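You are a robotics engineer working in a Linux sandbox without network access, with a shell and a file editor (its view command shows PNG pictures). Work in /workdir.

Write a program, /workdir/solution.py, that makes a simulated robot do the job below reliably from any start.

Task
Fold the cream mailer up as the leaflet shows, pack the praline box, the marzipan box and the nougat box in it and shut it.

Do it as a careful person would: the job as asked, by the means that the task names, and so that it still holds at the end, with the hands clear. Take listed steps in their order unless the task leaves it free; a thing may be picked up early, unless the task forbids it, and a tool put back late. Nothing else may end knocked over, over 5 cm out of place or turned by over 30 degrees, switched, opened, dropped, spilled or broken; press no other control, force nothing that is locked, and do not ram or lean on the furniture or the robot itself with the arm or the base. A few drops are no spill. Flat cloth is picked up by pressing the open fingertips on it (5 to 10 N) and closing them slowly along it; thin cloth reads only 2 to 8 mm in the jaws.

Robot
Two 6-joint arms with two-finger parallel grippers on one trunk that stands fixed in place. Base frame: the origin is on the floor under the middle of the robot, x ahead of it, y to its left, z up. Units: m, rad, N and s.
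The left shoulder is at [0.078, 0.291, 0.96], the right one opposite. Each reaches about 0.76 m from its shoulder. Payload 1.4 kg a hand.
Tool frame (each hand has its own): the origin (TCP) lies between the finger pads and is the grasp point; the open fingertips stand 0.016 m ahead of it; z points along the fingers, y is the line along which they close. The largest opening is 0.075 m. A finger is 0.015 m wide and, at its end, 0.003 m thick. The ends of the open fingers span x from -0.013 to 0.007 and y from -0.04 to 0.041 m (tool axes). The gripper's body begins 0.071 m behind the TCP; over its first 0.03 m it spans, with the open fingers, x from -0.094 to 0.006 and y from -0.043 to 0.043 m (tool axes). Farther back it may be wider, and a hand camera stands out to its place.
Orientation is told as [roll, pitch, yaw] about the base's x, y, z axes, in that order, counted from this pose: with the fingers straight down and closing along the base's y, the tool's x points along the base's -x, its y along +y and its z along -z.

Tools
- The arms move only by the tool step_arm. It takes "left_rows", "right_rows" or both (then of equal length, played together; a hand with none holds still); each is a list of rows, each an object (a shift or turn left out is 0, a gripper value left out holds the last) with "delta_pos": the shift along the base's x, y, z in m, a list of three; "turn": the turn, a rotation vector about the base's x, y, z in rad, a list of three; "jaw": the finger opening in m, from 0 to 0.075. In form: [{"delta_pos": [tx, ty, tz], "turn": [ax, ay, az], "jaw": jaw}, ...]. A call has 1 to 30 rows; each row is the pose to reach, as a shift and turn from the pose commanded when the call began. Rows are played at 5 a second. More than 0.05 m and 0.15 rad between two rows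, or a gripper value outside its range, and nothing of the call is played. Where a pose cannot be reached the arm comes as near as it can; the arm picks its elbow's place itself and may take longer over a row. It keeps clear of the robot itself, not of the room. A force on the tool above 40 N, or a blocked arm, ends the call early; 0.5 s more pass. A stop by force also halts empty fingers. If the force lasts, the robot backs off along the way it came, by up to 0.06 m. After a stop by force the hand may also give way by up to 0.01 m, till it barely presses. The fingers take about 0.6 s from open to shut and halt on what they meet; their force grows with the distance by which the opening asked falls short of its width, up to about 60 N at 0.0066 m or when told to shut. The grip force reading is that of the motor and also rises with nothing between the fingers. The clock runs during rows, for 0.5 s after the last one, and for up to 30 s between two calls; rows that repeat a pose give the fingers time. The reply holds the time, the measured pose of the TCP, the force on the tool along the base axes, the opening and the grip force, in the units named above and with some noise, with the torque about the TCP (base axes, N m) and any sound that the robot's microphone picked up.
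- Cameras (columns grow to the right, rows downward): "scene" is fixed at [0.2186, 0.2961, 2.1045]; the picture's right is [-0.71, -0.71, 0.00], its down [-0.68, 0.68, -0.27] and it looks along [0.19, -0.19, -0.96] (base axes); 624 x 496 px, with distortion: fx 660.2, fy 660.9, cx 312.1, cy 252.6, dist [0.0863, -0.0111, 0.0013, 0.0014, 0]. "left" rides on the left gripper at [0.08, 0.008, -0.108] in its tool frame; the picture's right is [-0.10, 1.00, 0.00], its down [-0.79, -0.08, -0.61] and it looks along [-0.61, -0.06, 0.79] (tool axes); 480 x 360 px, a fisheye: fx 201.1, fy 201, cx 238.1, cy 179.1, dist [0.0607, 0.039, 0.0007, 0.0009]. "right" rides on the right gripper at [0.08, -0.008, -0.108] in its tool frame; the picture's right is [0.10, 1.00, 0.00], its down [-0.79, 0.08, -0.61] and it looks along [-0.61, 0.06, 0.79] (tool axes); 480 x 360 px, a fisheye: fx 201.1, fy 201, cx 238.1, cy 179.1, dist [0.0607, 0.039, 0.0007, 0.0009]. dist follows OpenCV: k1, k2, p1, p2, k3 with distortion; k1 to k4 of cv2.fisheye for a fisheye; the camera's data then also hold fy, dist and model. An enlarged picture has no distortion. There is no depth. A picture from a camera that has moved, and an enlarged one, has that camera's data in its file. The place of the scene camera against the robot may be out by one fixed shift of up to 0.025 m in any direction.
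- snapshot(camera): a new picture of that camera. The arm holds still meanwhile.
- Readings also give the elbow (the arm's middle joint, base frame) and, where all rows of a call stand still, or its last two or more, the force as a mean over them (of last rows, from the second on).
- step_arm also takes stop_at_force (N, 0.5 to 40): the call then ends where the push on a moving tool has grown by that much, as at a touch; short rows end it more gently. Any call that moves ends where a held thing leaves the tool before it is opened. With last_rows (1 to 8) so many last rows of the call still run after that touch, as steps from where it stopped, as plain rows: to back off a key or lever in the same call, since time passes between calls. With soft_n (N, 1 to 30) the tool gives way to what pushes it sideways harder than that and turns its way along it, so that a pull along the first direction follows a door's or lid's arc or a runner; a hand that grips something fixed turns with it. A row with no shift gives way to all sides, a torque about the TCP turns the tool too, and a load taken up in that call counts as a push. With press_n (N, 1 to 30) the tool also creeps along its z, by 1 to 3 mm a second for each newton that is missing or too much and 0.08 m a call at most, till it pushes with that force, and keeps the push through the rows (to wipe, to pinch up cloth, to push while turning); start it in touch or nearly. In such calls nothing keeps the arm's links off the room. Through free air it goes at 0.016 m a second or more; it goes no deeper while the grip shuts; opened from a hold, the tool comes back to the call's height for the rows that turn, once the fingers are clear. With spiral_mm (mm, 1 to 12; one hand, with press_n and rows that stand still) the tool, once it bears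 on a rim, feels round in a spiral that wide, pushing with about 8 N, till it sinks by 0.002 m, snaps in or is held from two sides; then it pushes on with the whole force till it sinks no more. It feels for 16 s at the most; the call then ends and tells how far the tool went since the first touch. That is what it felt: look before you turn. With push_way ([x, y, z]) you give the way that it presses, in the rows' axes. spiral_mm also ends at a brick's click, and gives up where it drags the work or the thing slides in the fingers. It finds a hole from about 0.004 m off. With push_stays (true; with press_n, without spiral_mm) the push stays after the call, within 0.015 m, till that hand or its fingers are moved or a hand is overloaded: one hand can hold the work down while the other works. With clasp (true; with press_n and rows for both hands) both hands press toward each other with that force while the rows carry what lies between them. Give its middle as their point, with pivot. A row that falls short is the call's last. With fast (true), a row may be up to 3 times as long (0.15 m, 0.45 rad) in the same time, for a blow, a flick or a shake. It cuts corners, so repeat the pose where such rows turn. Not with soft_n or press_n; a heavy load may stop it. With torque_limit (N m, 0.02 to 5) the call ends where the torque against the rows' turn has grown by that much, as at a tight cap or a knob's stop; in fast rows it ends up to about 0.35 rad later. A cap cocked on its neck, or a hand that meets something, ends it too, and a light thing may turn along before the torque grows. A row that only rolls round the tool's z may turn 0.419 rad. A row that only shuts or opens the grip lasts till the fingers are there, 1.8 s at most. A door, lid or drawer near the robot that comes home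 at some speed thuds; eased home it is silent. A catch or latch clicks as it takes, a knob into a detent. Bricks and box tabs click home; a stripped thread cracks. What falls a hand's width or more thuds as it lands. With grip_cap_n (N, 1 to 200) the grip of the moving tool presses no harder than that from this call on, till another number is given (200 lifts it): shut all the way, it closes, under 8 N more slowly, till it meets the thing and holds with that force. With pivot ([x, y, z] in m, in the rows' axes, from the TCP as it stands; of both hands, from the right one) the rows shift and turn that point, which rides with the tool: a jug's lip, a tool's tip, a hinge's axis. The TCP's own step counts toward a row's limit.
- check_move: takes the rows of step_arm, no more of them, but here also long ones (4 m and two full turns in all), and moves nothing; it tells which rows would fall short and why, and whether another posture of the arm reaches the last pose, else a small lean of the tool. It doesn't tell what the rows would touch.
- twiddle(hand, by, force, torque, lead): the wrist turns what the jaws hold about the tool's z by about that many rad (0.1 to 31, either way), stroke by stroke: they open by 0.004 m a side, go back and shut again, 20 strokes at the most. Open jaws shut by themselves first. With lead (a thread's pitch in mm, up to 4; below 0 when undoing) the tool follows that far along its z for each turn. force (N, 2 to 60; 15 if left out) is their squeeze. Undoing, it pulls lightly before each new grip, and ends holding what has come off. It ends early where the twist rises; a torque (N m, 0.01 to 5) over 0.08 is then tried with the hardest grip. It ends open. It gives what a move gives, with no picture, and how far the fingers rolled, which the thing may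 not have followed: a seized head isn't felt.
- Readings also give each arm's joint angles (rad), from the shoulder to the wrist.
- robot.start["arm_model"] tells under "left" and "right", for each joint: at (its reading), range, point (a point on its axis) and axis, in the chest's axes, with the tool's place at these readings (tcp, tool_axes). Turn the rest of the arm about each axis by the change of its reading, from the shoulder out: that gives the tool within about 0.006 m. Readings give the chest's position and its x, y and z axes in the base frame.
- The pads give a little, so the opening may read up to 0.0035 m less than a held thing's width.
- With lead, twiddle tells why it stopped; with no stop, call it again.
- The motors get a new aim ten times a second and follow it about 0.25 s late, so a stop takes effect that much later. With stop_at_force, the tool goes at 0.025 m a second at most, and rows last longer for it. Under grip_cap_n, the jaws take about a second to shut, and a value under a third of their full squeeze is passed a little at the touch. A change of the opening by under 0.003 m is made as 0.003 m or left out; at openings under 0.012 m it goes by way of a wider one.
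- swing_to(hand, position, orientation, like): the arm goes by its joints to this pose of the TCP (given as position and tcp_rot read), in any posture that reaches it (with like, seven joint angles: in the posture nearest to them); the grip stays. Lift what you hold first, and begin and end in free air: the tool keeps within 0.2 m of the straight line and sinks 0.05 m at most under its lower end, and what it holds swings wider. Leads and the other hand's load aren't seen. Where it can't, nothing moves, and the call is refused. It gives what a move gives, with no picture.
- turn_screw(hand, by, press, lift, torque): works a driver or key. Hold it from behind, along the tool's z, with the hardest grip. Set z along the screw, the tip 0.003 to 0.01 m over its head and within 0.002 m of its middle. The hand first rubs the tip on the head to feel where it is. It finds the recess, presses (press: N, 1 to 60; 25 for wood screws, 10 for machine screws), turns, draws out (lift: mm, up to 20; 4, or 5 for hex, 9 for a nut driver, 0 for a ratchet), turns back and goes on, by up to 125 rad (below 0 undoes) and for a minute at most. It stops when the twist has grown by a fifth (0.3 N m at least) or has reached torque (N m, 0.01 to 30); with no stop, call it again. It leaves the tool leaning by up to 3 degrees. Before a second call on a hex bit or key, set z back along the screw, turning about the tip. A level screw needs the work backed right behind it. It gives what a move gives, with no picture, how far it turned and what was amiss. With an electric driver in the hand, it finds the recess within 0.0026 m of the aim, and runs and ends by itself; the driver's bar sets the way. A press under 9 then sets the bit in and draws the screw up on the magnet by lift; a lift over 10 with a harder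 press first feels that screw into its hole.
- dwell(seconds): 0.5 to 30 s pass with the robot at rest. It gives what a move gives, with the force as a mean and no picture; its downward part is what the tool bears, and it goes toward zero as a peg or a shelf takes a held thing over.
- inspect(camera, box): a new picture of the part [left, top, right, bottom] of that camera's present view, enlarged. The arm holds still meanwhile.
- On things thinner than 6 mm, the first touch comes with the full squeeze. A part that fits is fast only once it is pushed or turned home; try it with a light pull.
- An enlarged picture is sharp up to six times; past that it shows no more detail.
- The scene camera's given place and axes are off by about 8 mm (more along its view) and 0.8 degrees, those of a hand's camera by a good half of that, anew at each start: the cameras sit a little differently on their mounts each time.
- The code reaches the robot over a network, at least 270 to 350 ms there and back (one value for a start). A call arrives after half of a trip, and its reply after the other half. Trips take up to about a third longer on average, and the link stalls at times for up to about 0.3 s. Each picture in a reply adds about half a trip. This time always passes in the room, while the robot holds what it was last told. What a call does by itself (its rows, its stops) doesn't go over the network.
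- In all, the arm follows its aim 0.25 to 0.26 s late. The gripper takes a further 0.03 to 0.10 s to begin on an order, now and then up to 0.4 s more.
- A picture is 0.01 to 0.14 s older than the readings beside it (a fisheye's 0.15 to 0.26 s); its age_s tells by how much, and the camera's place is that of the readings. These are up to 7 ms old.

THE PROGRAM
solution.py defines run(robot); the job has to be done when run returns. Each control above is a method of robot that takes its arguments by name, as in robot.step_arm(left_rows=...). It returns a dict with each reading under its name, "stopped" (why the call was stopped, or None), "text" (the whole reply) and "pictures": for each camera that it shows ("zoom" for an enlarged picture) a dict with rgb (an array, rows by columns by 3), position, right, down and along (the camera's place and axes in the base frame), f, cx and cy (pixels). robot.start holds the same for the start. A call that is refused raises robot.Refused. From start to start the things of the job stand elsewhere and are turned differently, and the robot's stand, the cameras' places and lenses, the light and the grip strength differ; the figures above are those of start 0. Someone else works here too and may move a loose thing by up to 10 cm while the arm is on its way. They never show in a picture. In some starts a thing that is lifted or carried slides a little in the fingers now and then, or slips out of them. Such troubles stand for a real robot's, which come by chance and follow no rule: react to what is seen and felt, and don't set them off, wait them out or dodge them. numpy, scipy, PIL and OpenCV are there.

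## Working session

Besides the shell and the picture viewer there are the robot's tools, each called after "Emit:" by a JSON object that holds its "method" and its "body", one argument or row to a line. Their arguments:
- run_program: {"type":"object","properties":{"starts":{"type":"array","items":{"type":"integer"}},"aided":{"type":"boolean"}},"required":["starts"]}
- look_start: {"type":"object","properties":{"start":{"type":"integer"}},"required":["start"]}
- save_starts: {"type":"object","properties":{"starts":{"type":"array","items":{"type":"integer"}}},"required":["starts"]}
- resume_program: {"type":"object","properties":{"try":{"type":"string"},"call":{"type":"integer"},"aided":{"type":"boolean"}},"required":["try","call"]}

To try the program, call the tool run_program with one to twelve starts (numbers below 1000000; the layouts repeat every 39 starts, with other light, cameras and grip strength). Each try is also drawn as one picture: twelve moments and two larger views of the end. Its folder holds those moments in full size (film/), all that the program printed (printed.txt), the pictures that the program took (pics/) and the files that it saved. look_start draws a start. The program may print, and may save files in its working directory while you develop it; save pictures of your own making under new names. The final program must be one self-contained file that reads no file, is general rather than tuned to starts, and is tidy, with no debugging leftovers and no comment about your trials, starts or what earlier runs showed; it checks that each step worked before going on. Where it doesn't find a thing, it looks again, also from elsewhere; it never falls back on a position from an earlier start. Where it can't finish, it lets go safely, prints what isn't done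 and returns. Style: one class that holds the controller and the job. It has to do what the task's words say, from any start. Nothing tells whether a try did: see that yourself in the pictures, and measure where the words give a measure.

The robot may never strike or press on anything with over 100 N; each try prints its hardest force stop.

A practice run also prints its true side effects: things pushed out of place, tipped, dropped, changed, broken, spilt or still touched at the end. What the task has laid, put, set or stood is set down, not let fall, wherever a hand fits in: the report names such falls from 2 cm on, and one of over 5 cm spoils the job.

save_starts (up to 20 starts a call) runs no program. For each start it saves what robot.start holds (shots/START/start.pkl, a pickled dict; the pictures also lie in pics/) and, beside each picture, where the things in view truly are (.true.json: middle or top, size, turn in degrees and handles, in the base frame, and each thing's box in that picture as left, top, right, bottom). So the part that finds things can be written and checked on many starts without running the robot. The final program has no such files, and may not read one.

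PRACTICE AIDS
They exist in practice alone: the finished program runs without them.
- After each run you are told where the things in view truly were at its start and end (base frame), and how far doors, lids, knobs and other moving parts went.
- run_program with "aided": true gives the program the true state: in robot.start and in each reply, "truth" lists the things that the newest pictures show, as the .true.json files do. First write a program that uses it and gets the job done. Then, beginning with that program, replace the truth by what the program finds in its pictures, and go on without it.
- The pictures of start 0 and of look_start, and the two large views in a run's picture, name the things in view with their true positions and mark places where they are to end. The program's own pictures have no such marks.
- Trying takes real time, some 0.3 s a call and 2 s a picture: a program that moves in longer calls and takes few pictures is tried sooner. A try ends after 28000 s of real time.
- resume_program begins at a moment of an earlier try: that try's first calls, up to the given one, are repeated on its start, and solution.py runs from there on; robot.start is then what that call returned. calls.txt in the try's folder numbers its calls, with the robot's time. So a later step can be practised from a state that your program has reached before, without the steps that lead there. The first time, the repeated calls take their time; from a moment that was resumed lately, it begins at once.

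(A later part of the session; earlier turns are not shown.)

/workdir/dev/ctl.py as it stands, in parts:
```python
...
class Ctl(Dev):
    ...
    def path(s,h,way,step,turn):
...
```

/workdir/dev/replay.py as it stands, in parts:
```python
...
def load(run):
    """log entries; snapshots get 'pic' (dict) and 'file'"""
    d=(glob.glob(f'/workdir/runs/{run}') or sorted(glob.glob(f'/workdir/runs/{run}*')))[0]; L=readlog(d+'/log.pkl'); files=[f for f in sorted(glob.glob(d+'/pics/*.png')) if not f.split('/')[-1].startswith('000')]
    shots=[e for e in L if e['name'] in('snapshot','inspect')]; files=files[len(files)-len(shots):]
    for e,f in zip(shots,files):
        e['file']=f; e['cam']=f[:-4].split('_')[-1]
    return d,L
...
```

```bash
cd /workdir && sed -n '/    def plan(self, hand, aims, pace)/,/    def fold(self/p' dev/job.py; cat dev/log.py | head -40
```

```text
    def plan(self, hand, aims, pace):
        """Rows of joint readings that lead through the aims: straight lines, or by the joints for a swing."""
        rows = [self.last[hand]]
        for aim in aims:
            old = rows[-1]
            place, axes = self.true_pose(hand, old["q"])
            at, load, jaw = aim.get("at", TIP), aim.get("load", np.zeros(6)), aim.get("jaw", old["jaw"])
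            start, strain = place + axes @ at, old.get("strain", STRAIN)
            end, twist = aim.get("point", start), turn_of(aim.get("axes", axes) @ axes.T)
            step = aim.get("pace", pace) / 1000
            count = max(np.linalg.norm(end - start) / step, np.linalg.norm(twist) / min(0.11, 0.03 + 4 * step),
                        np.linalg.norm((load - old["load"])[:3]) / 3, aim.get("rows", 1))
            if aim.get("swing"):
                goal = self.reach(hand, end - aim["axes"] @ at, aim["axes"], self.chain[hand]["rest"])
                count = max(count, np.abs(goal - old["q"]) @ (14, 14, 10, 5, 5, 3) / 1.5, np.abs(goal - old["q"]).max() * 10)
            count = int(np.ceil(count - 1e-6))
            parts = np.arange(1, count + 1) / count
            if aim is aims[-1] and np.linalg.norm(end - start) / count > 0.007:
                parts = np.r_[parts[:-1], 1 - 0.4 / count, 1 - 0.12 / count, 1]
            for part in parts:
                if aim.get("swing"):
                    q = old["q"] + part * (goal - old["q"])
                else:
                    rot = turn(twist * part) @ axes
                    q = self.reach(hand, start + (end - start) * part - rot @ at, rot, rows[-1]["q"])
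                rows.append(dict(q=q, at=at, load=old["load"] + (load - old["load"]) * part, folds=aim.get("folds", {}),
                                 jaw=old["jaw"] + (jaw - old["jaw"]) * part if aim.get("ease") else jaw,
                                 strain=strain + (aim.get("strain", STRAIN) - strain) * part,
                                 way=np.clip(rows[-1]["way"] + (q - rows[-1]["q"]) / 0.0015, -1, 1)))
        return rows

    def reach(self, hand, place, axes, guess):
        """The readings for this pose, or for one that falls a few millimetres short of it."""
        q, possible = self.joints_for(hand, place, axes, guess)
        if not possible:
            q = np.clip(q, *(self.chain[hand]["limits"] + (0.02, -0.02)).T)
            nearest, rot = self.true_pose(hand, q)
            if np.linalg.norm(np.r_[nearest - place, 0.1 * turn_of(rot @ axes.T)]) > 0.01:
                raise Setback(f"the {hand} hand cannot reach {np.round(place, 3)}")
        return q

    def leverage(self, hand, row):
        """How the row's tool point shifts and turns with each joint."""
        place, axes, points, hinges = self.forward(hand, row["q"])
        return np.c_[np.cross(hinges, place + axes @ row["at"] - points), hinges]

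    def give(self, hand, row):
        """How far beyond the row's readings the soft joints have to be sent to push with its load."""
        give = self.leverage(hand, row) @ row["load"] / STIFFNESS
        return give / max(1, np.abs(give).max() / row.get("strain", STRAIN))

    def command(self, hand, row):
        """The pose to ask for so that the joints come to the row's readings and push with its load."""
        q = row["q"] + self.give(hand, row) + row["way"] * np.where(row["way"] > 0, *self.lag[hand]) + self.trim[hand]
        limits = self.chain[hand]["limits"]
        return self.forward(hand, np.clip(q, limits[:, 0] + 0.01, limits[:, 1] - 0.01))[:2]

    def force(self, hand):
        """The force that the tool exerts, from how far the joints stay behind their command."""
        row, q = self.last[hand], self.read_joints(hand)
        behind = self.inverse(hand, *self.sent[hand], q)[0] - q - row["way"] * np.where(row["way"] > 0, *self.lag[hand])
        weight = 1 / FRICTION_LAG
        return np.linalg.lstsq(self.leverage(hand, dict(row, q=q))[:, :3] * (weight / STIFFNESS)[:, None], behind * weight)[0]

    def move(self, ways, pace=30, trimmed=False, cap=200):
        """Play each hand's aims; pace is the longest step of a row in mm, cap the hardest grip in N."""
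        plans = {hand: self.plan(hand, aims, pace) for hand, aims in ways.items()}
        length = max(map(len, plans.values()))
        for hand, rows in plans.items():
            rows += rows[-1:] * (length + 1 - len(rows))
            self.trim[hand] = self.trim[hand] * trimmed
        orders = [{hand: (*self.command(hand, rows[i]), rows[i]) for hand, rows in plans.items()} for i in range(1, length + 1)]
        self.stumbles = 0
        while orders:
            orders = self.play(orders, cap)

    def travel(self, ways):
        """Move through free air, and learn from where the joints come to rest how much they stick."""
        before = {hand: self.last[hand]["q"] for hand in ways}
        self.move(ways)
        for hand in ways:
            row = self.last[hand]
            short = (row["q"] - self.read_joints(hand)) * row["way"]
            for j in np.flatnonzero(((row["q"] - before[hand]) * row["way"] > 0.04) & (np.abs(row["way"]) == 1)):
                shares = (0.4, 0.2) if row["way"][j] > 0 else (0.2, 0.4)
                self.lag[hand][:, j] = np.clip(self.lag[hand][:, j] + np.multiply(shares, np.clip(short[j], -0.01, 0.01)), 0, 0.03)

    def correct(self, hand, firm=None, moving=False):
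        """Trim the commands by what the joints fall short, except along a firm contact. Gives the miss in mm.

        A joint that has gone too far, and is not one of those moving on, is drawn back through its friction instead."""
        row = self.last[hand]
        short, lever = row["q"] - self.read_joints(hand), self.leverage(hand, row)[:, :3]
        if firm is not None:
            torque = lever @ firm
            short -= torque / STIFFNESS * (torque @ short) / (torque @ (torque / STIFFNESS))
        back = (np.sign(short) * row["way"] < 0.9) & np.logical_not(moving)
        matters = np.abs(short) * np.maximum(np.linalg.norm(lever, axis=1), 0.1) > 0.0015
        self.last[hand] = dict(row, way=np.where(back & matters, np.sign(short), row["way"]))
        trim = self.trim[hand] + short - back * np.clip(short, -FRICTION_LAG, FRICTION_LAG)
        self.trim[hand] = np.clip(trim, -3 / STIFFNESS - 0.01, 3 / STIFFNESS + 0.01)
        return np.linalg.norm(short @ lever) * 1000

    def steer(self, hand, aims, chunk=3, pace=8, within=2.0, tries=3, trimmed=False, cap=200, astray=np.inf):
        """Lead one hand through the aims in short stretches, correcting it by its readings. Gives the aims that it got through.

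        Where it is astray by so many mm it is corrected before it goes on, and it gives up where that does not help."""
        for first in range(0, len(aims), chunk):
            stretch, onward, before = aims[first:first + chunk], first + chunk < len(aims), self.last[hand]["q"]
            partner = {OTHER[hand]: [aim["partner"] for aim in stretch]} if "partner" in stretch[0] else {}
            self.move({hand: stretch} | partner, pace, trimmed or first > 0, cap)
            moving = onward & ((self.last[hand]["q"] - before) * self.last[hand]["way"] > 0.012)
            miss = self.correct(hand, stretch[-1].get("firm"), moving)
            for _ in range(min(tries, 2) if onward else tries):
                if miss < (astray if onward else within):
                    break
                self.move({hand: [dict(stretch[-1], swing=False, rows=1)]}, pace, True, cap)
                miss = self.correct(hand, stretch[-1].get("firm"))
            if miss > 1.7 * astray:
                return aims[:first]
        return aims

    def cut_up(self, orders):
        """Steps through the ordered poses that are short enough for a row, each with the number of orders done by then."""
        poses = self.sent
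        for done, order in enumerate(orders):
            gaps = {hand: (place - poses[hand][0], turn_of(axes @ poses[hand][1].T)) for hand, (place, axes, _) in order.items()}
            parts = 1 + int(max(max(np.linalg.norm(shift) / 0.046, np.linalg.norm(twist) / 0.14) for shift, twist in gaps.values()))
            for part in np.arange(1, parts + 1) / parts:
                yield done + int(part), {hand: (poses[hand][0] + part * shift, turn(part * twist) @ poses[hand][1], order[hand][2])
                                         for hand, (shift, twist) in gaps.items()}
            poses = order

    def play(self, orders, cap):
        """Make one call of the orders, and give those that are left."""
        steps, calls = list(self.cut_up(orders[:30]))[:30], {}
        for hand in orders[0]:
            (origin, basis), calls[hand + "_rows"] = self.sent[hand], []
            for place, axes, row in (step[hand] for _, step in steps):
                order = dict(delta_pos=(place - origin).tolist(), turn=turn_of(axes @ basis.T).tolist())
                if abs(row["jaw"] - self.jaw[hand]) >= 0.003:
                    order["jaw"] = self.jaw[hand] = float(row["jaw"])
                calls[hand + "_rows"].append(order)
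                self.sent[hand], self.last[hand] = (place, axes), dict(row, folds={})
                self.set_folds(row.get("folds", {}))
        try:
            self.reading = self.robot.step_arm(**calls, grip_cap_n=GENTLE if self.carried else cap)
        except self.robot.Refused as refusal:
            self.reading = dict(self.reading, text="", stopped=str(refusal))
        self.clicks += self.reading["text"].count("click")
        stop = self.reading["stopped"]
        halted = [hand for hand in HANDS if stop or f"{hand} hand out of reach" in self.reading["text"]]
        if not halted:
            return orders[steps[-1][0]:]
        idle, (row, pressing) = {hand: (*self.sent[hand], self.last[hand]) for hand in HANDS}, self.harmless(stop or "")
        for hand in halted:
            self.anchor(hand)
        self.stumbles += 1
        if row and self.stumbles < 4:
            print('   stumble', stop[:70])
            orders = [idle | order for order in orders[min(max(1, steps[min(row, len(steps)) - 1][0]), len(orders) - 1):]]
            for order, hand in product(orders, pressing):
                eased = dict(order[hand][2], load=0.85 * order[hand][2]["load"], strain=0.85 * order[hand][2]["strain"])
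                order[hand] = (*self.command(hand, eased), eased)
            return orders
        for hand in halted:
            self.resync(hand)
        raise Setback(stop or f"the {halted[0]} hand fell short")

    def harmless(self, stop):
        """The row at which a call stopped, if only card slid out of idle fingers or a hand met what it was to press on, and that hand."""
        row, hand, why = (re.findall(r"row (\d+) \((\w+) hand\): the (held|arm)", stop) or [(0, "left", "")])[0]
        if why == "held":
            return int(row) * (hand not in self.held and not self.carried), []
        return int(row) * (self.last[hand]["load"][2] < -5), [hand]

    # ---- the mailer's own frame: mm, u to its right, v toward its lid, heights above the table ----

    def fold(self, name):
import sys; sys.path.insert(0,'/workdir/dev')
from replay import *
# usage: log.py run first last [l|r|lr] [q]
d,L=load(sys.argv[1]); a,b=int(sys.argv[2]),int(sys.argv[3]); ims=[]; hands=[h for h in HANDS if h[0] in (sys.argv[4] if len(sys.argv)>4 else 'lr')]
for e in L:
    if not a<=e['call']<=b: continue
    J=job_at(d,e,X); J.fresh=set(e['T'])
    if e['name']=='step_arm':
        J.reading=dict(J.reading,**e['reply']); o=''
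        for h in hands:
            p,R=J.pose(h); q=J.read_joints(h); qs=J.inverse(h,*e['sent'][h],q)[0]; at=e['last'][h]['at']; pd,Rd=J.true_pose(h,e['last'][h]['q'])
            Lv=J.leverage(h,dict(q=q,at=at)); F=np.linalg.lstsq(Lv[:,:3]/np.sqrt(STIFFNESS)[:,None],(qs-q)*np.sqrt(STIFFNESS),rcond=None)[0]@J.basis()
            o+=f" {h[0]}={g(J.local(p+R@at))} e={g((p+R@at-pd-Rd@at)@J.basis()*1000)} F={g(F)} ft={g(-np.array(J.reading[h+'_ft_force'])@J.basis())} w={J.reading[h+'_width']*1000:.0f}"
            if 'q' in sys.argv: o+=f" q={g(q*100)} d={g((qs-q)*1000)}"
        print(e['call'],o,'STOP' if e['reply']['stopped'] else '',J.truth() if 'n' not in sys.argv else '')
    elif e['name']=='snapshot' and e['cam'] in HANDS:
        v=J.make_view(e['cam'],picture(e)); ims.append(overlay(J,v,2,title=str(e['call'])))
    elif e['name']=='inspect': ims.append(np.ascontiguousarray(picture(e)['rgb'])); cv2.putText(ims[-1],str(e['call']),(4,14),0,.5,(255,255,0),1,cv2.LINE_AA)
if ims: sheet(ims,min(3,len(ims)),560)
```

```bash
cd /workdir && export OMP_NUM_THREADS=1; grep -H "^back " runs/06[89]_start*/out.txt runs/070_start*/out.txt | cut -c6-130; python3 dev/log.py 070_start10 101 112 lr q 2>&1 | cut -c1-420; python3 - <<'EOF'
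import sys; sys.path.insert(0,'/workdir/dev')
from replay import *
for run in ('070_start10','070_start13','070_start6'):
    d,L=load(run)
    for e in L:
        if e['name']=='step_arm' and e['reply'].get('stopped'): print(run,e['call'],e['reply'].get('text','')[:900]); print({k:v for k,v in e['reply'].items() if 'left' in k})
EOF
```

```text
068_start0/out.txt:back 162.0 [114.5 159.    0. ] [-0.9 -0.4  0. ] [ -0. -34.   4.]
068_start12/out.txt:back 162.0 [113.6 171.3   0. ] [-1.  -0.3  0. ] [-30. -34.   4.]
068_start15/out.txt:back 162.0 [113.1 184.8   0. ] [-1.  -0.3  0. ] [ -0. -34.   4.]
068_start19/out.txt:back 162.0 [114.5 159.    0. ] [-0.9 -0.4  0. ] [ -0. -34.   4.]
068_start24/out.txt:back 162.0 [113.1 184.8   0. ] [-1.  -0.3  0. ] [ -0. -34.   4.]
068_start28/out.txt:back 162.0 [114.2 172.8   0. ] [-0.9 -0.4  0. ] [-30. -34.   4.]
068_start33/out.txt:back 162.0 [113.1 184.8   0. ] [-1.  -0.3  0. ] [ -0. -42.   4.]
068_start37/out.txt:back 162.0 [114.5 159.    0. ] [-0.9 -0.4  0. ] [-30. -34.   4.]
068_start5/out.txt:back 162.0 [114.5 159.    0. ] [-0.9 -0.4  0. ] [  0. -34.   4.]
068_start7/out.txt:back 162.0 [114.5 159.    0. ] [-0.9 -0.4  0. ] [-30. -34.   4.]
068_start9/out.txt:back 162.0 [109.4 196.6   0. ] [-1.  -0.1  0. ] [  0. -42.   4.]
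069_start0/out.txt:back 162.0 [114.5 159.    0. ] [-0.9 -0.4  0. ] [  0. -34.   4.]
069_start12/out.txt:back 162.0 [113.6 171.3   0. ] [-1.  -0.3  0. ] [-30. -34.   4.]
069_start15/out.txt:back 162.0 [113.6 171.3   0. ] [-1.  -0.3  0. ] [ -0. -34.   4.]
069_start19/out.txt:back 162.0 [114.5 159.    0. ] [-0.9 -0.4  0. ] [-30. -34.   4.]
069_start28/out.txt:back 162.0 [114.5 159.    0. ] [-0.9 -0.4  0. ] [-30. -34.   4.]
069_start3/out.txt:back 156.9090909090909 [113. 196.   0.] [-1.  0.  0.] [ -0. -42.   4.]
069_start33/out.txt:back 162.0 [114.5 159.    0. ] [-0.9 -0.4  0. ] [  0. -42.   4.]
069_start37/out.txt:back 162.0 [114.5 159.    0. ] [-0.9 -0.4  0. ] [-30. -34.   4.]
069_start5/out.txt:back 162.0 [114.5 159.    0. ] [-0.9 -0.4  0. ] [-60. -42.   4.]
069_start7/out.txt:back 162.0 [114.5 159.    0. ] [-0.9 -0.4  0. ] [-30. -34.   4.]
069_start9/out.txt:back 162.0 [113.6 171.3   0. ] [-1.  -0.3  0. ] [ -0. -34.   4.]
070_start1/out.txt:back 162.0 [114.5 159.    0. ] [-0.9 -0.4  0. ] [-30. -34.   4.]
070_start10/out.txt:back 162.0 [114.5 159.    0. ] [-0.9 -0.4  0. ] [-30. -42.   4.]
070_start10/out.txt:back 162.0 [115.5 160.7   0. ] [-0.9 -0.5  0. ] [-30. -34.   4.]
070_start10/out.txt:back 162.0 [115.5 160.7   0. ] [-0.9 -0.5  0. ] [-30. -42.   4.]
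070_start10/out.txt:back 162.0 [114.5 159.    0. ] [-0.9 -0.4  0. ] [-30. -42.   4.]
070_start11/out.txt:back 162.0 [114.5 159.    0. ] [-0.9 -0.4  0. ] [ -0. -34.   4.]
070_start13/out.txt:back 162.0 [114.5 159.    0. ] [-0.9 -0.4  0. ] [  0. -42.   4.]
070_start13/out.txt:back 162.0 [117.  163.1   0. ] [-0.8 -0.6  0. ] [-30. -34.   4.]
070_start13/out.txt:back 162.0 [117.  163.1   0. ] [-0.8 -0.6  0. ] [-30. -34.   4.]
070_start13/out.txt:back 162.0 [115.5 160.7   0. ] [-0.9 -0.5  0. ] [-30. -34.   4.]
070_start14/out.txt:back 162.0 [114.5 159.    0. ] [-0.9 -0.4  0. ] [-30. -34.   4.]
070_start16/out.txt:back 162.0 [113.6 171.3   0. ] [-1.  -0.3  0. ] [ -0. -42.   4.]
070_start2/out.txt:back 162.0 [114.5 159.    0. ] [-0.9 -0.4  0. ] [ -0. -42.   4.]
070_start2/out.txt:back 162.0 [114.5 159.    0. ] [-0.9 -0.4  0. ] [  0. -42.   4.]
070_start2/out.txt:back 162.0 [114.5 159.    0. ] [-0.9 -0.4  0. ] [ -0. -42.   4.]
070_start2/out.txt:back 162.0 [114.5 159.    0. ] [-0.9 -0.4  0. ] [ -0. -42.   4.]
070_start24/out.txt:back 162.0 [113.6 171.3   0. ] [-1.  -0.3  0. ] [  0. -34.   4.]
070_start28/out.txt:back 162.0 [114.5 159.    0. ] [-0.9 -0.4  0. ] [-30. -42.   4.]
070_start4/out.txt:back 162.0 [114.5 159.    0. ] [-0.9 -0.4  0. ] [-30. -34.   4.]
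070_start6/out.txt:back 162.0 [114.5 159.    0. ] [-0.9 -0.4  0. ] [ -0. -42.   4.]
070_start6/out.txt:back 162.0 [114.5 159.    0. ] [-0.9 -0.4  0. ] [ -0. -42.   4.]
070_start6/out.txt:back 162.0 [114.5 159.    0. ] [-0.9 -0.4  0. ] [-60. -42.   4.]
070_start6/out.txt:back 162.0 [113.6 171.3   0. ] [-1.  -0.3  0. ] [ -0. -42.   4.]
070_start8/out.txt:back 162.0 [114.5 159.    0. ] [-0.9 -0.4  0. ] [-60. -42.   4.]
102  l=-30,-42,55 e=-0,-0,1 F=-0,0,-0 ft=1,-1,1 w=0 q=1,2,279,4,148,132 d=4,-7,8,-13,6,10 r=169,44,202 e=1,0,-1 F=1,-0,2 ft=2,-2,-0 w=75 q=68,17,200,38,121,85 d=-3,-15,9,-15,-13,-4  317,201,-107 RLW=48
103  l=-30,-45,3 e=-0,-3,-1 F=-1,-1,-8 ft=1,-1,-8 w=0 q=0,34,283,-33,147,132 d=6,20,15,77,75,-11 r=169,44,202 e=2,0,-1 F=1,-0,2 ft=3,-1,0 w=75 q=68,17,200,38,121,85 d=-3,-15,9,-15,-13,-3  318,201,-107 RLW=48
104  l=-30,-45,3 e=-0,-3,-1 F=-1,-1,-8 ft=0,0,-9 w=0 q=0,34,283,-33,148,131 d=4,21,15,77,74,-10 r=135,177,57 e=2,1,-0 F=-0,-0,-1 ft=-3,6,-1 w=30 q=39,119,104,77,72,64 d=-1,15,-12,5,-10,-0  318,201,-107 RLW=48
106  l=-33,-46,3 e=-0,-3,-1 F=-1,-1,-8 ft=1,1,-8 w=0 q=0,34,283,-33,148,131 d=4,21,15,77,74,-10 r=101,160,32 e=-0,1,3 F=-2,-0,-2 ft=-2,3,-2 w=30 q=46,128,94,75,78,74 d=5,21,-14,-8,9,2  318,201,-107 RLW=48
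107  l=-33,-46,3 e=-0,-3,-1 F=-1,-1,-8 ft=0,0,-9 w=0 q=0,34,283,-33,148,131 d=4,21,15,77,74,-10 r=100,161,31 e=-2,2,2 F=-2,-0,-2 ft=-0,-0,0 w=30 q=47,128,94,74,78,74 d=4,26,-17,5,9,3  318,201,-107 RLW=48
108  l=-33,-46,3 e=-0,-3,-1 F=-1,-1,-8 ft=1,0,-9 w=0 q=0,34,283,-33,148,131 d=4,21,15,77,74,-10 r=102,158,27 e=0,-1,-2 F=-1,-0,-2 ft=-2,2,-2 w=30 q=47,129,93,75,78,74 d=3,22,-16,11,6,3  318,201,-107 RLW=48
109  l=-33,-46,3 e=-0,-3,-1 F=-1,-1,-8 ft=1,-0,-8 w=0 q=0,34,283,-33,148,131 d=4,21,15,77,74,-10 r=100,159,29 e=-1,-0,-0 F=-0,0,1 ft=-1,1,0 w=30 q=47,129,92,76,78,74 d=2,-8,-9,8,7,2  318,201,-107 RLW=48
110  l=-33,-46,3 e=-0,-3,-1 F=-1,-1,-8 ft=0,1,-9 w=0 q=0,34,283,-33,148,131 d=4,21,15,77,74,-10 r=102,158,29 e=0,-1,-1 F=0,-0,1 ft=1,-3,1 w=2 q=47,128,94,75,78,74 d=3,-6,-4,13,8,4  318,201,-107 RLW=49
111  l=-33,-47,3 e=-0,-5,-1 F=-0,-0,-11 ft=1,1,-10 w=0 q=0,33,284,-32,148,132 d=3,27,13,67,67,-11 r=117,61,105 e=2,-0,-1 F=1,-3,-2 ft=0,-5,-3 w=2 q=74,52,237,-85,108,-6 d=22,11,21,76,-39,-7  315,201,-108 BW=77 L=7 RLW=2
112  l=-33,-43,6 e=-0,-0,2 F=0,1,-15 ft=1,1,-0 w=0 q=0,33,284,-34,147,132 d=5,33,10,86,80,-13 r=111,28,108 e=-2,32,44 F=-43,2,-39 ft=1,-1,2 w=2 q=88,51,248,-104,121,-31 d=6,184,-35,222,-149,-87 STOP 311,204,-106 tilt1 BW=97 L=4 RLW=-2
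070_start10 112 clock: 279.9
left_position: [0.2801, 0.2406, 0.7359]
left_tcp_rot: [-0.325, 0.016, 1.297]
left_ft_force: [-0.2, 1.3, 0.5]
left_wrist_torque: [-0.06, -0.04, -0.04]
left_width: 0.0
left_grip_force: 0.1
left_joint angles: [0.003, 0.33, 0.0, 2.838, -0.337, 1.471, 1.318]
left_elbow: [0.165, 0.3001, 1.2098]
right_position: [0.3109, 0.0733, 0.831]
right_tcp_rot: [-0.415, -1.18, 1.707]
right_ft_force: [1.5, 0.5, -1.5]
right_wrist_torque: [0.13, -0.02, -0.04]
right_width: 0.0021
right_grip_force: 50.7
right_joint angles: [0.876, 0.511, 0.0, 2.477, -1.037, 1.211, -0.305]
right_elbow: [0.1551, -0.185, 1.1901]
right joints allow a turn about the tool's z of: [2.269, -1.745]
chest position: [0.0001, 0.0002, 0.9598]
chest axes: [[1.0, 0.0, 0.0], [0.0, 1.0, 0.0], [0.0, 0.0, 1.0]]
stops so far: 1, the hardest at 40 N
stopped in row 11 (left hand): the force on the tool passed its limit at 40 N (the read
{'left_position': [0.2801, 0.2406, 0.7359], 'left_tcp_rot': [-0.325, 0.016, 1.297], 'left_ft_force': [-0.2, 1.3, 0.5], 'left_wrist_torque': [-0.06, -0.04, -0.04], 'left_width': 0.0, 'left_grip_force': 0.1, 'left_joint angles': [0.003, 0.33, 0.0, 2.838, -0.337, 1.471, 1.318], 'left_elbow': [0.165, 0.3001, 1.2098], 'stopped in row 11 (left hand)': 'the force on the tool passed its limit at 40 N (the readings are from after the stop); the commanded pose is now the measured one'}
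070_start13 80 clock: 219.6
left_position: [0.2918, 0.2167, 0.7473]
left_tcp_rot: [-0.431, 0.229, 1.128]
left_ft_force: [0.4, 0.8, 0.4]
left_wrist_torque: [-0.03, -0.1, 0.0]
left_width: 0.0
left_grip_force: 0.1
left_joint angles: [-0.08, 0.414, 0.0, 2.744, -0.298, 1.173, 1.154]
left_elbow: [0.186, 0.3102, 1.2021]
right_position: [0.3308, 0.0705, 0.8311]
right_tcp_rot: [-0.583, -1.134, 1.765]
right_ft_force: [0.8, 0.5, -0.6]
right_wrist_torque: [0.12, -0.01, -0.06]
right_width: 0.0022
right_grip_force: 52.0
right_joint angles: [0.887, 0.524, 0.0, 2.457, -1.04, 1.339, -0.34]
right_elbow: [0.1558, -0.1819, 1.1891]
right joints allow a turn about the tool's z of: [2.443, -1.745]
chest position: [0.0, -0.0001, 0.9599]
chest axes: [[1.0, 0.0, 0.0], [0.0, 1.0, 0.0], [0.0, 0.0, 1.0]]
stops so far: 1, the hardest at 40 N
stopped in row 10 (left hand): the force on the tool passed its limit at 40 N (the readings
{'left_position': [0.2918, 0.2167, 0.7473], 'left_tcp_rot': [-0.431, 0.229, 1.128], 'left_ft_force': [0.4, 0.8, 0.4], 'left_wrist_torque': [-0.03, -0.1, 0.0], 'left_width': 0.0, 'left_grip_force': 0.1, 'left_joint angles': [-0.08, 0.414, 0.0, 2.744, -0.298, 1.173, 1.154], 'left_elbow': [0.186, 0.3102, 1.2021], 'stopped in row 10 (left hand)': 'the force on the tool passed its limit at 40 N (the readings are from after the stop); the commanded pose is now the measured one'}
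070_start6 250 clock: 927.0
left_position: [0.43, 0.29, 0.7389]
left_tcp_rot: [0.0, -0.014, 0.017]
left_ft_force: [-0.8, -0.4, 0.0]
left_wrist_torque: [0.03, 0.03, 0.0]
left_width: 0.01
left_grip_force: 0.2
left_joint angles: [0.023, 0.829, 0.0, 1.662, 0.639, 1.571, 0.038]
left_elbow: [0.275, 0.2949, 1.1379]
right_position: [0.3193, 0.1008, 0.7443]
right_tcp_rot: [-0.037, -0.112, 1.112]
right_ft_force: [-1.2, -2.4, 0.3]
right_wrist_torque: [-0.01, 0.02, -0.03]
right_width: 0.0
right_grip_force: 39.0
right_joint angles: [1.014, 1.114, 0.0, 1.054, 0.857, 1.597, -0.098]
right_elbow: [0.196, -0.0819, 1.076]
left joints allow a turn about the tool's z of: [2.094, -2.094]
right joints allow a turn about the tool's z of: [2.094, -1.92]
chest position: [0.0001, 0.0, 0.96]
chest axes: [[1.0, 0.0, 0.0], [0.0, 1.0, 0.0], [0.0, 0.0, 1.0]]
stops so far: 1, the hardest at 40 N
stopped in row 4 (left hand): the force
{'left_position': [0.43, 0.29, 0.7389], 'left_tcp_rot': [0.0, -0.014, 0.017], 'left_ft_force': [-0.8, -0.4, 0.0], 'left_wrist_torque': [0.03, 0.03, 0.0], 'left_width': 0.01, 'left_grip_force': 0.2, 'left_joint angles': [0.023, 0.829, 0.0, 1.662, 0.639, 1.571, 0.038], 'left_elbow': [0.275, 0.2949, 1.1379], "left joints allow a turn about the tool's z of": [2.094, -2.094], 'stopped in row 4 (left hand)': 'the force on the tool passed its limit at 40 N (the readings are from after the stop); the commanded pose is now the measured one'}
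```

```bash
cd /workdir && export OMP_NUM_THREADS=1; cat dev/near.py; python3 dev/near.py 070_start10 111 112 l; python3 dev/near.py 070_start10 111 112 r;  python3 dev/near.py 070_start13 79 80 l; sed -n '/^def make_hand/,/^def make_edges/p;/    def scene(self/,/    def insist/p' dev/job.py; ls runs/070_start10/film; sed -n 108,114p runs/070_start10/calls.txt | cut -c1-200
```

```text
"""near.py RUN a b hand : what the hand is nearest to, with the true crease angles"""
import sys; sys.path.insert(0,'/workdir/dev')
from replay import *
d,L=load(sys.argv[1]); a,b=int(sys.argv[2]),int(sys.argv[3]); h=[h for h in HANDS if h[0]==sys.argv[4]][0]; p0=None
for e in L:
    if not a<=e['call']<=b or e['name']!='step_arm': continue
    J=job_at(d,e,X); J.fresh=set(e['T']); J.reading=dict(J.reading,**e['reply'])
    folds={jobname(n):t['now'] for n,t in J.T.items() if 'now' in t and jobname(n) in NAMES}
    if p0 is None: p0=J.state[PLACE]-J.true_place()
    place=J.true_place()+p0
    sc=J.scene(folds,place); p,R=J.pose(h); at=e['last'][h]['at']; pd,Rd=J.true_pose(h,e['last'][h]['q'])
    q=J.read_joints(h); P=J.body(h,q,J.reading[h+'_width']); rots,shifts=sc; loc=(P-shifts[:,None])@rots
    gaps=np.hypot(look_up(GAPS,loc,np.arange(len(NAMES))[:,None])/2,loc[...,2]*1000)-1.5
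    part=lambda i:'arm' if i>=len(HAND) else g(HAND[i]*1000)
    o=sorted((gaps[k].min(),n,part(gaps[k].argmin()),g(loc[k,gaps[k].argmin()]*1000)) for k,n in enumerate(NAMES))[:3]
    print(e['call'],g(J.local(p+R@at)),'e',g((p+R@at-pd-Rd@at)@J.basis()*1000),'z',g(-100*R[:,2]@J.basis()),'x',g(100*R[:,0]@J.basis()),' | '.join(f'{n} {v:.0f} @{q} on {w}' for v,n,q,w in o))
111 -33,-47,3 e -0,-5,-1 z 0,-33,94 x 100,0,-1 floor -0 @6,2,16 on -26,-49,1 | front 3 @6,2,16 on -26,-49,1 | left front ear 32 @-28,6,-8 on -61,-62,22
112 -33,-43,6 e -0,-0,2 z -0,-36,93 x 100,0,0 floor 3 @-7,2,16 on -39,-38,4 | front 14 @6,3,11 on -26,-42,9 | left front ear 34 @-28,6,-8 on -60,-51,25
111 117,61,105 e 2,-0,-1 z 92,-1,39 x 38,-11,-92 right wing 1 @-28,-6,-8 on 129,193,2 | lid 35 @-7,-2,16 on 114,164,8 | right back ear 38 @6,-2,16 on 119,151,12
112 111,28,108 e -2,32,44 z 94,-2,34 x 34,22,-92 right wing 0 @-26,-8,-15 on 134,198,2 | lid 32 @-7,-2,16 on 112,170,6 | right back ear 42 @6,0,16 on 116,157,10
79 -2,-48,4 e 0,-3,-0 z -20,-33,92 x 98,-4,20 floor -1 @-7,2,16 on -9,-50,0 | front 2 @-11,3,11 on -14,-52,4 | left front ear 34 @-96,46,-60 on -110,-114,36
80 -2,-41,9 e 1,4,5 z -21,-36,91 x 98,-4,21 floor 4 @-7,2,16 on -8,-39,5 | front 14 @-0,2,16 on -2,-40,7 | left front ear 36 @-96,46,-60 on -114,-98,37
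def make_hand():
    """Points on the shut hand in its own axes, and the side to which each moves as the fingers open."""
    points = []
    for z in (16, 11, 5, -1, -8, -15, -23, -32, -42, -53):
        back = np.interp(z, (-54, -49, -40, -21, 16), (-96, -75, -57, -39, -7))
        thick = np.interp(z, (-64, -40, -11, 16), (24, 18.6, 6.6, 2))
        points += [(x, s * y, z, s) for x in np.linspace(back, 6.5, 3 + int(-back / 11)) for s in (1, -1) for y in (0, thick)]
    points += [(x, y, z, 0) for x in np.linspace(-96, 6, 8) for y in np.linspace(-46, 46, 7) for z in (-60, -72, -85)
               if z != -72 or abs(y) == 46 or x in (-96, 6)]
    points += [(-44 + 29 * cosd(a), 29 * sind(a), z, 0) for a in range(0, 360, 45) for z in range(-100, -170, -16)]
    points += [(x, 0, -125, 0) for x in range(-10, 70, 12)]
    points += [(85 + x, y, -115 + z, 0) for x, y, z in product((-18, 0, 18), (-22, 0, 22), (-18, 0, 18))]
    points = np.array(points)
    return points[:, :3] / 1000, np.outer(points[:, 3], (0, 0.5, 0))


def make_edges():
    def scene(self, folds, place=None, tip=("front", 0.0)):
        """The panels' frames with these crease angles, at this place, with the floor tipped up about a crease."""
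        state = self.state.copy()
        state[PLACE] = state[PLACE] if place is None else place
        for name, angle in folds.items():
            state[FOLD][NAMES.index(name)] = np.radians(angle)
        (rots, shifts), k = self.frames(state), NAMES.index(tip[0])
        hinge, rot = rots[0] @ HINGES[k] + shifts[0], turn(-np.radians(tip[1]) * rots[0] @ AXES[k])
        return rot @ rots, hinge + (shifts - hinge) @ rot.T

    def body(self, hand, q, jaw):
        """Points on the hand and the forearm, and round the wrist those that only the other arm has to keep off."""
        place, axes = self.true_pose(hand, q)
        joints = self.forward(hand, q)[2]
        centres = np.r_[np.linspace(joints[2], joints[3], 6), joints[4:]]
        return np.r_[place + (HAND + jaw * HAND_SIDE) @ axes.T, (centres[:, None] + 0.042 * BALL).reshape(-1, 3),
                     joints[4] + 0.058 * BALL.repeat(2, 0)]

    def sent_body(self, hand, aim):
        """The arm's points as it is commanded at this aim. That is what the robot keeps the other arm off."""
        row = dict(aim, q=self.joints_at(hand, aim))
        return self.body(hand, row["q"] + self.give(hand, row), aim["jaw"])

    def obstacle(self, hand):
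        return cKDTree(self.body(hand, self.last[hand]["q"], self.last[hand]["jaw"]))

    def room(self, points, scene, touch, other, least=-np.inf):
        """The least spare distance in mm, up to a roomy one. touch tells, by panel, how much of the fingers may meet it."""
        (rots, shifts), reach = scene, FROM_TIP[:len(points)]
        spare = min(ROOMY, (points[reach >= touch.get("table", 0), 2].min() - TABLE) * 1000 - 4)
        if other is not None and spare >= least:
            spare = min(spare, other.query(points[::2], eps=0.1, distance_upper_bound=(22 + ROOMY) / 1000)[0].min() * 1000 - 22)
        if spare < least:
            return spare
        heights = points @ rots[:, :, 2].T - (shifts * rots[:, :, 2]).sum(1)
        near, panel = np.nonzero((np.abs(heights) < (5 + ROOMY) / 1000) & (reach[:, None] >= [touch.get(name, 0) for name in NAMES]))
        local = np.einsum("ni,nij->nj", points[near] - shifts[panel], rots[panel])
        spare = np.hypot(look_up(GAPS, local, panel) / 2, local[:, 2] * 1000).min(initial=spare + 5) - 5
        low, high = points.min(0) - 0.025, points.max(0) + 0.025
        for name, (centre, yaw, half) in self.blocks.items():
            extent = np.abs(frame := turn(UP * yaw)) @ half
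            if (centre + extent > low).all() and (centre - extent < high).all():
                beyond = np.abs(frame.T @ (points[reach >= touch.get(name, 0)] - centre).T) - half[:, None]
                spare = min(spare, beyond.max(0).min() * 1000 - (3 if name in TREATS else 8))
        return spare

    def slack(self, hand, q):
        """How far the joints are from their stops, on a scale like that of the room."""
        limits = self.chain[hand]["limits"]
        stops = np.minimum(q - limits[:, 0], limits[:, 1] - q) - (0.1, 0.1, 0.2, 0.08, 0.15, 0.08)
        return min(70 * stops.min(), self.own_room(hand, q))

    def own_room(self, hand, q):
        """The spare distance in mm between the hand and its own upper arm."""
        if q[2] < 2.1:
            return ROOMY
        place, axes, joints, _ = self.forward(hand, q)
        upper = np.r_[np.linspace(joints[0] - 0.05 * UP, joints[1], 5), np.linspace(joints[1], joints[2], 10)]
        return cKDTree(upper).query(place + HAND[::3] @ axes.T)[0].min() * 1000 - 54

    def rehearse(self, hand, aims, other=None, least=0.0):
        """The spare room at each aim, up to the first that cannot be taken, and the arm's points there."""
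        q, spares, bodies, least, before = self.chain[hand]["rest"], [], [], max(least, 0) - self.daring, None
        for aim in aims:
            place = aim["point"] - aim["axes"] @ aim["at"]
            glove = place + (HAND + aim["jaw"] * HAND_SIDE) @ aim["axes"].T
            if aim["axes"][2, 2] > 0.35 or self.room(glove, aim["scene"], aim.get("touch", {}), other, least) < least:
                break
            q, possible = self.joints_for(hand, place, aim["axes"], q)
            if not possible or self.slack(hand, q) < -self.daring:
                break
            points = self.body(hand, q, aim["jaw"])
            steps = [points]
            if aim["scene"] is before:
                steps += list(np.linspace(bodies[-1], points, 2 + int(np.abs(points - bodies[-1]).max() / 0.011))[1:-1])
            spare, before = min(self.room(step, aim["scene"], aim.get("touch", {}), other) for step in steps), aim["scene"]
            if spare < -self.daring:
                break
            spares.append(min(spare, self.slack(hand, q)))
            bodies.append(points)
        return spares, bodies

    def insist(self, plan, *given):
00_0s.png
01_17s.png
02_45s.png
03_65s.png
04_82s.png
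05_115s.png
06_146s.png
07_218s.png
08_280s.png
09_356s.png
10_508s.png
11_553s.png
108 266.1 s step_arm
109 267.3 s step_arm
110 270.1 s step_arm
111 277.0 s step_arm
112 279.9 s step_arm
113 281.0 s swing_to
114 282.0 s swing_to
```

View /workdir/runs/070_start10/film/08_280s.png

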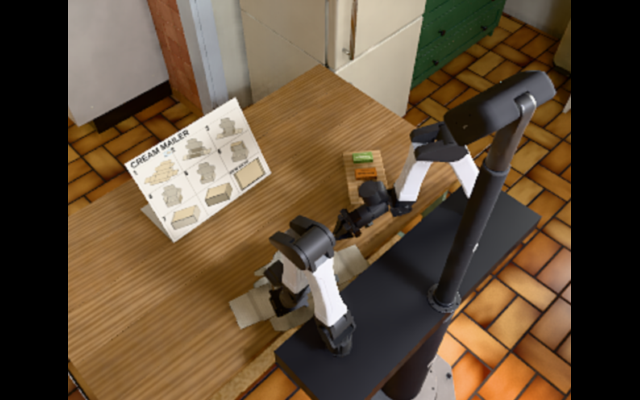

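```bash
cd /workdir && for s in 2 6 8; do echo "--- $s"; sed -n 4,46p runs/070_start$s/out.txt | sed 's/the commanded pose is now.*//' | cut -c1-230; done
```

```text
--- 2
== #43 95s raising the wing
#52 lr fit88 427,272,-49 e-4,1,-0
#61 lr fit90 408,273,-59 e-5,1,0
#70 lr fit89 360,276,-76 e-5,1,-0
#79 lr fit87 344,242,-107 e-5,-0,0
wing [ 17.  -32.4  93.1] [ 22.9 -52.5  82. ] hold [-50. 181.   4.] 11.999999999999988
#83 r fit90 344,242,-107 e-2,-1,-0
#85 peak  258s r=121,182,39 e=6,0,-6 r=1 F=-0.7,-0.1,0.2 w=28   | 344,242,-107 RLW=9
#88 r fit91 344,242,-107 e-4,-1,0 RLW9+1
#90 peak  272s r=114,179,40 e=-1,-2,-6 r=1 F=0.9,-0.1,1.7 w=28   | 344,242,-107 RLW=50
#93 r fit92 344,242,-107 e-3,-0,0 RLW33-1
#95 peak 92 284s r=79,183,44 e=2,2,-1 r=0 F=-1.6,-0.4,0.5 w=32   | 344,242,-107 RLW=89
#101 lr fit86 344,242,-107 e-4,1,0 RLW47-3
== #101 302s raising the back wall
back 162.0 [114.5 159.    0. ] [-0.9 -0.4  0. ] [ -0. -42.   4.]
#105 r fit86 345,240,-107 e-4,1,0 RLW47+2
Setback in raising the back wall: the right hand cannot reach [0.5 0.1 0.8].
#117 lr fit87 345,240,-107 e-4,1,0 RLW47-3
== #117 353s raising the back wall
back 162.0 [114.5 159.    0. ] [-0.9 -0.4  0. ] [  0. -42.   4.]
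#121 r fit86 347,238,-107 e-4,1,0 RLW47+2
Setback in raising the back wall: the right hand cannot reach [0.5 0.1 0.8].
#133 lr fit87 347,238,-107 e-4,1,0 RLW47-3
== #133 404s raising the back wall
back 162.0 [114.5 159.    0. ] [-0.9 -0.4  0. ] [ -0. -42.   4.]
#137 r fit86 349,236,-107 e-4,-0,0 RLW47+1
Setback in raising the back wall: the right hand cannot reach [0.5 0.1 0.8].
#149 lr fit87 349,236,-107 e-4,1,0 RLW47-3
== #149 455s raising the back wall
back 162.0 [114.5 159.    0. ] [-0.9 -0.4  0. ] [ -0. -42.   4.]
#153 r fit86 351,234,-107 e-5,1,0 RLW47+2
Setback in raising the back wall: the right hand cannot reach [0.5 0.  0.8].
#165 lr fit88 351,234,-107 e-5,1,0 RLW47-3
Not done: raising the back wall, and all that follows it.
END 506.7
--- 6
== #43 91s raising the wing
#52 lr fit95 334,200,-111 e-15,8,1
#61 lr fit94 347,187,-107 e-14,9,1
wing [ 17.2 -24.1  95.5] [ 17.  -34.   92.5] hold [-50. 181.   4.] 12.000000000000048
#65 r fit96 347,187,-107 e-15,10,1
#67 peak  190s r=117,181,41 e=2,-0,-4 r=1 F=0.2,-0.3,1.4 w=29   | 347,189,-107 RLW=20
#70 r fit97 347,189,-107 e-14,9,1 RLW20-1
#73 peak 92 202s r=77,183,45 e=0,2,1 r=1 F=-2.8,0.6,-2.7 w=33   | 347,189,-107 RLW=92
#79 lr fit93 347,189,-107 e-13,9,1 RLW47-3
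== #79 221s raising the back wall
back 162.0 [114.5 159.    0. ] [-0.9 -0.4  0. ] [ -0. -42.   4.]
#84 r fit86 347,189,-107 e-14,10,1 RLW47+1
#89 peak 162,-62,-15,-75,-75 265s r=161,-21,2 e=48,-17,-61 r=15 F=0.4,-0.2,1.0 w=2   | 269,111,-85 tilt84 L=4 RLW=8 TF=-2
#90 peak 162,-62,-15,-75,-75 294s r=161,-21,2 e=48,-17,-61 r=15 F=0.4,-0.2,1.2 w=2   | 269,111,-84 tilt84 L=4 RLW=9 TF=-2
#97 l fit26 356,181,-88 e64,19,-4 tilt17 BW8+82 RBE1-40 LBE0-38 L30-61
#99 l fit17 356,181,-88 e64,19,-4 tilt17 BW8+82 RBE1-40 LBE0-38 L30-61
#101 l fit19 357,181,-88 e63,19,-4 tilt17 BW8+82 RBE1-40 LBE0-38? L30-61
Setback in raising the back wall: the mailer cannot be made out.
#109 rl fit93 333,184,-89 e-14,8,1 L12+1? RLW24-1
== #109 353s raising the wing
#118 lr fit78 309,196,-97 e-13,9,1 L12+2? RLW24-0
#127 lr fit92 313,196,-98 e-14,9,1 L11+2? RLW24-1
#136 lr fit92 317,196,-99 e-14,9,1 L11+2? RLW24-1
#145 lr fit92 318,196,-99 e-13,9,1 L11+2? RLW24-1
#154 lr fit92 321,196,-100 e-14,9,1 L11+2? RLW24-1
wing [ 17.2 -24.1  95.5] [ 16.8 -43.6  88.4] hold [-50. 181.   4.] 10.00000000000005
#158 r fit78 315,189,-97 e-13,10,1 tilt10 L10-7 RLW24-1
#162 peak 92 569s r=77,183,47 e=0,2,3 r=1 F=-2.2,0.2,-1.8 w=32   | 315,189,-97 tilt10 L=10 RLW=91
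   sweep lid 0.2 3 -> 15 78.2
#168 lr fit70 313,189,-96 e-14,9,1 L10+2? RLW46-1
== #168 587s raising the back wall
back 162.0 [114.5 159.    0. ] [-0.9 -0.4  0. ] [ -0. -42.   4.]
Setback in raising the back wall: the left hand fell short.
#184 lr fit91 313,189,-96 e-15,8,0 L10+2? RLW46-1
== #184 625s raising the back wall
back 162.0 [114.5 159.    0. ] [-0.9 -0.4  0. ] [-60. -42.   4.]
#188 r fit47 310,192,-97 e-17,14,2 tilt5 L10+10 RLW46-1
#196 peak 162,-62,-15,-75,-75 672s r=158,-27,2 e=45,-23,-61 r=16 F=-0.1,-0.0,0.9 w=2   | 208,86,-61 tilt73 BW=-2 RBE=2 L=12 RLW=21
#197 peak 162,-62,-15,-75,-75 701s r=158,-26,2 e=44,-22,-61 r=16 F=-0.8,-0.2,-0.0 w=2   | 209,86,-61 tilt73 BW=-2 L=12 RLW=21
#203 l fit20 364,181,-90 e56,19,-2 tilt17 BW7+83 RBE1-40 LBE1-40 L32-62
#205 l fit23 364,181,-90 e56,19,-2 tilt17 BW7+83 RBE1-40 LBE1-40 L32-62
#207 l fit23 365,181,-91 e55,19,-1 tilt17 BW7+83 RBE1-40 LBE1-40? L32-62
Setback in raising the back wall: the mailer cannot be made out.
--- 8
== #43 88s raising the wing
#52 lr fit96 390,118,-85 e-3,4,1
#61 lr fit98 351,211,-116 e-5,3,1
wing [ 17.2 -24.1  95.5] [ 17.  -34.   92.5] hold [-50. 181.   4.] 15.620499351813299
#65 r fit99 351,211,-116 e-4,2,1
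#67 peak  188s r=118,181,42 e=3,-0,-3 r=1 F=-0.1,-0.1,0.8 w=28   | 351,211,-116 RLW=28
#70 r fit95 351,211,-116 e-2,1,1 RLW28-1
#72 peak 92 198s r=75,181,46 e=-2,-0,1 r=1 F=-1.2,-0.1,0.6 w=33   | 351,211,-116 RLW=96
#78 lr fit97 351,211,-116 e-4,3,1 RLW50-2
== #78 216s raising the back wall
back 162.0 [114.5 159.    0. ] [-0.9 -0.4  0. ] [-60. -42.   4.]
#82 r fit86 355,209,-116 e-4,2,0 RLW50+1
#87 peak 162,-62,-15,-75,-75 255s r=113,-8,70 e=-0,-4,7 r=2 F=-7.0,-0.3,-15.7 w=2   | 352,209,-118 LBE=-52 BW=153 L=-52 RBE=-52 RLW=-18
#88 peak 162,-62,-15,-75,-75 284s r=113,-9,67 e=-0,-5,4 r=2 F=-4.8,-0.0,-14.1 w=2   | 352,210,-118 LBE=-64 BW=157 L=-56 RBE=-64 RLW=-18
#94 l fit95 414,195,-91 e-3,4,1 LBE-37+1? BW87+1 L-27-1 RBE-37-0
crease [420. 200. -92.] 75.0 [-65. -82.   4.] [-37.3 -48.6  79. ]
#98 peak 75 326s r=113,-117,153 e=-3,-2,-4 r=1 F=4.5,-4.6,3.3 w=2   | 377,184,-98 tilt61 FW=60 LBE=-37 BW=98 L=-24 RBE=-37 RLW=-6
#105 lr fit87 407,181,-81 e-3,5,1 FW18-1? LBE-37+1 BW89+0? L-30-1 RBE-37+1 RLW7-9
== #105 347s creasing the front wall
#114 lr fit88 422,198,-93 e-3,5,1 FW19-1? LBE-37+1 BW86-0? L-29+0 RBE-37+1 RLW7-9
#116 r fit70 422,198,-93 e-5,6,0 FW19+0? LBE-37+1? BW86+1 L-29+5 RBE-37-1 RLW7-9
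#121 l fit80 430,196,-92 e-3,5,0 tilt3 FW19-6 LBE-37-1? BW87+2 L-26+2 RBE-37-1
Setback in creasing the front wall: the left hand finds no spot to hold the mailer down.
#129 rl fit90 429,195,-93 e-3,5,1 FW19-1? LBE-37+1? BW86+0? L-27-1 RBE-37+1
== #129 423s creasing the front wall
#131 r fit83 429,195,-93 e-4,7,0 FW19-0? LBE-37+0? BW86-0 L-27+3 RBE-37+0
#139 l fit92 428,195,-93 e-3,4,0 FW19-1 LBE-37+1? BW88-0 L-26+0 RBE-37-0
crease [420. 200. -92.] 75.0 [-65. -82.   4.] [  0.  -50.   86.6]
#143 peak 75 465s r=117,-89,171 e=5,27,18 r=8 F=-0.3,-7.3,0.1 w=2  ['the left forearm leant on something, up to 8 N'] | 393,183,-103 tilt54 FW=53 LBE=-37 BW=69 L=14 RBE=-37
#150 lr fit88 410,182,-84 e-3,6,1 FW17-1? LBE-37-0 BW79+3? L-4-5 RBE-34+0
== #150 488s creasing the front wall
Setback in creasing the front wall: the hands find no place where they can work on the mailer.
#154 rl fit91 410,182,-84 e-3,6,1 FW17-2? LBE-37+0 BW79+1? L-4-1 RBE-34+1?
== #154 523s creasing the front wall
Setback in creasing the front wall: the hands find no place where they can work on the mailer.
#158 lr fit90 410,182,-84 e-2,5,1 FW17-1? LBE-37+1 BW79+1? L-4-1 RBE-34+1?
Not done: creasing the front wall, and all that follows it.
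END 556.1
```

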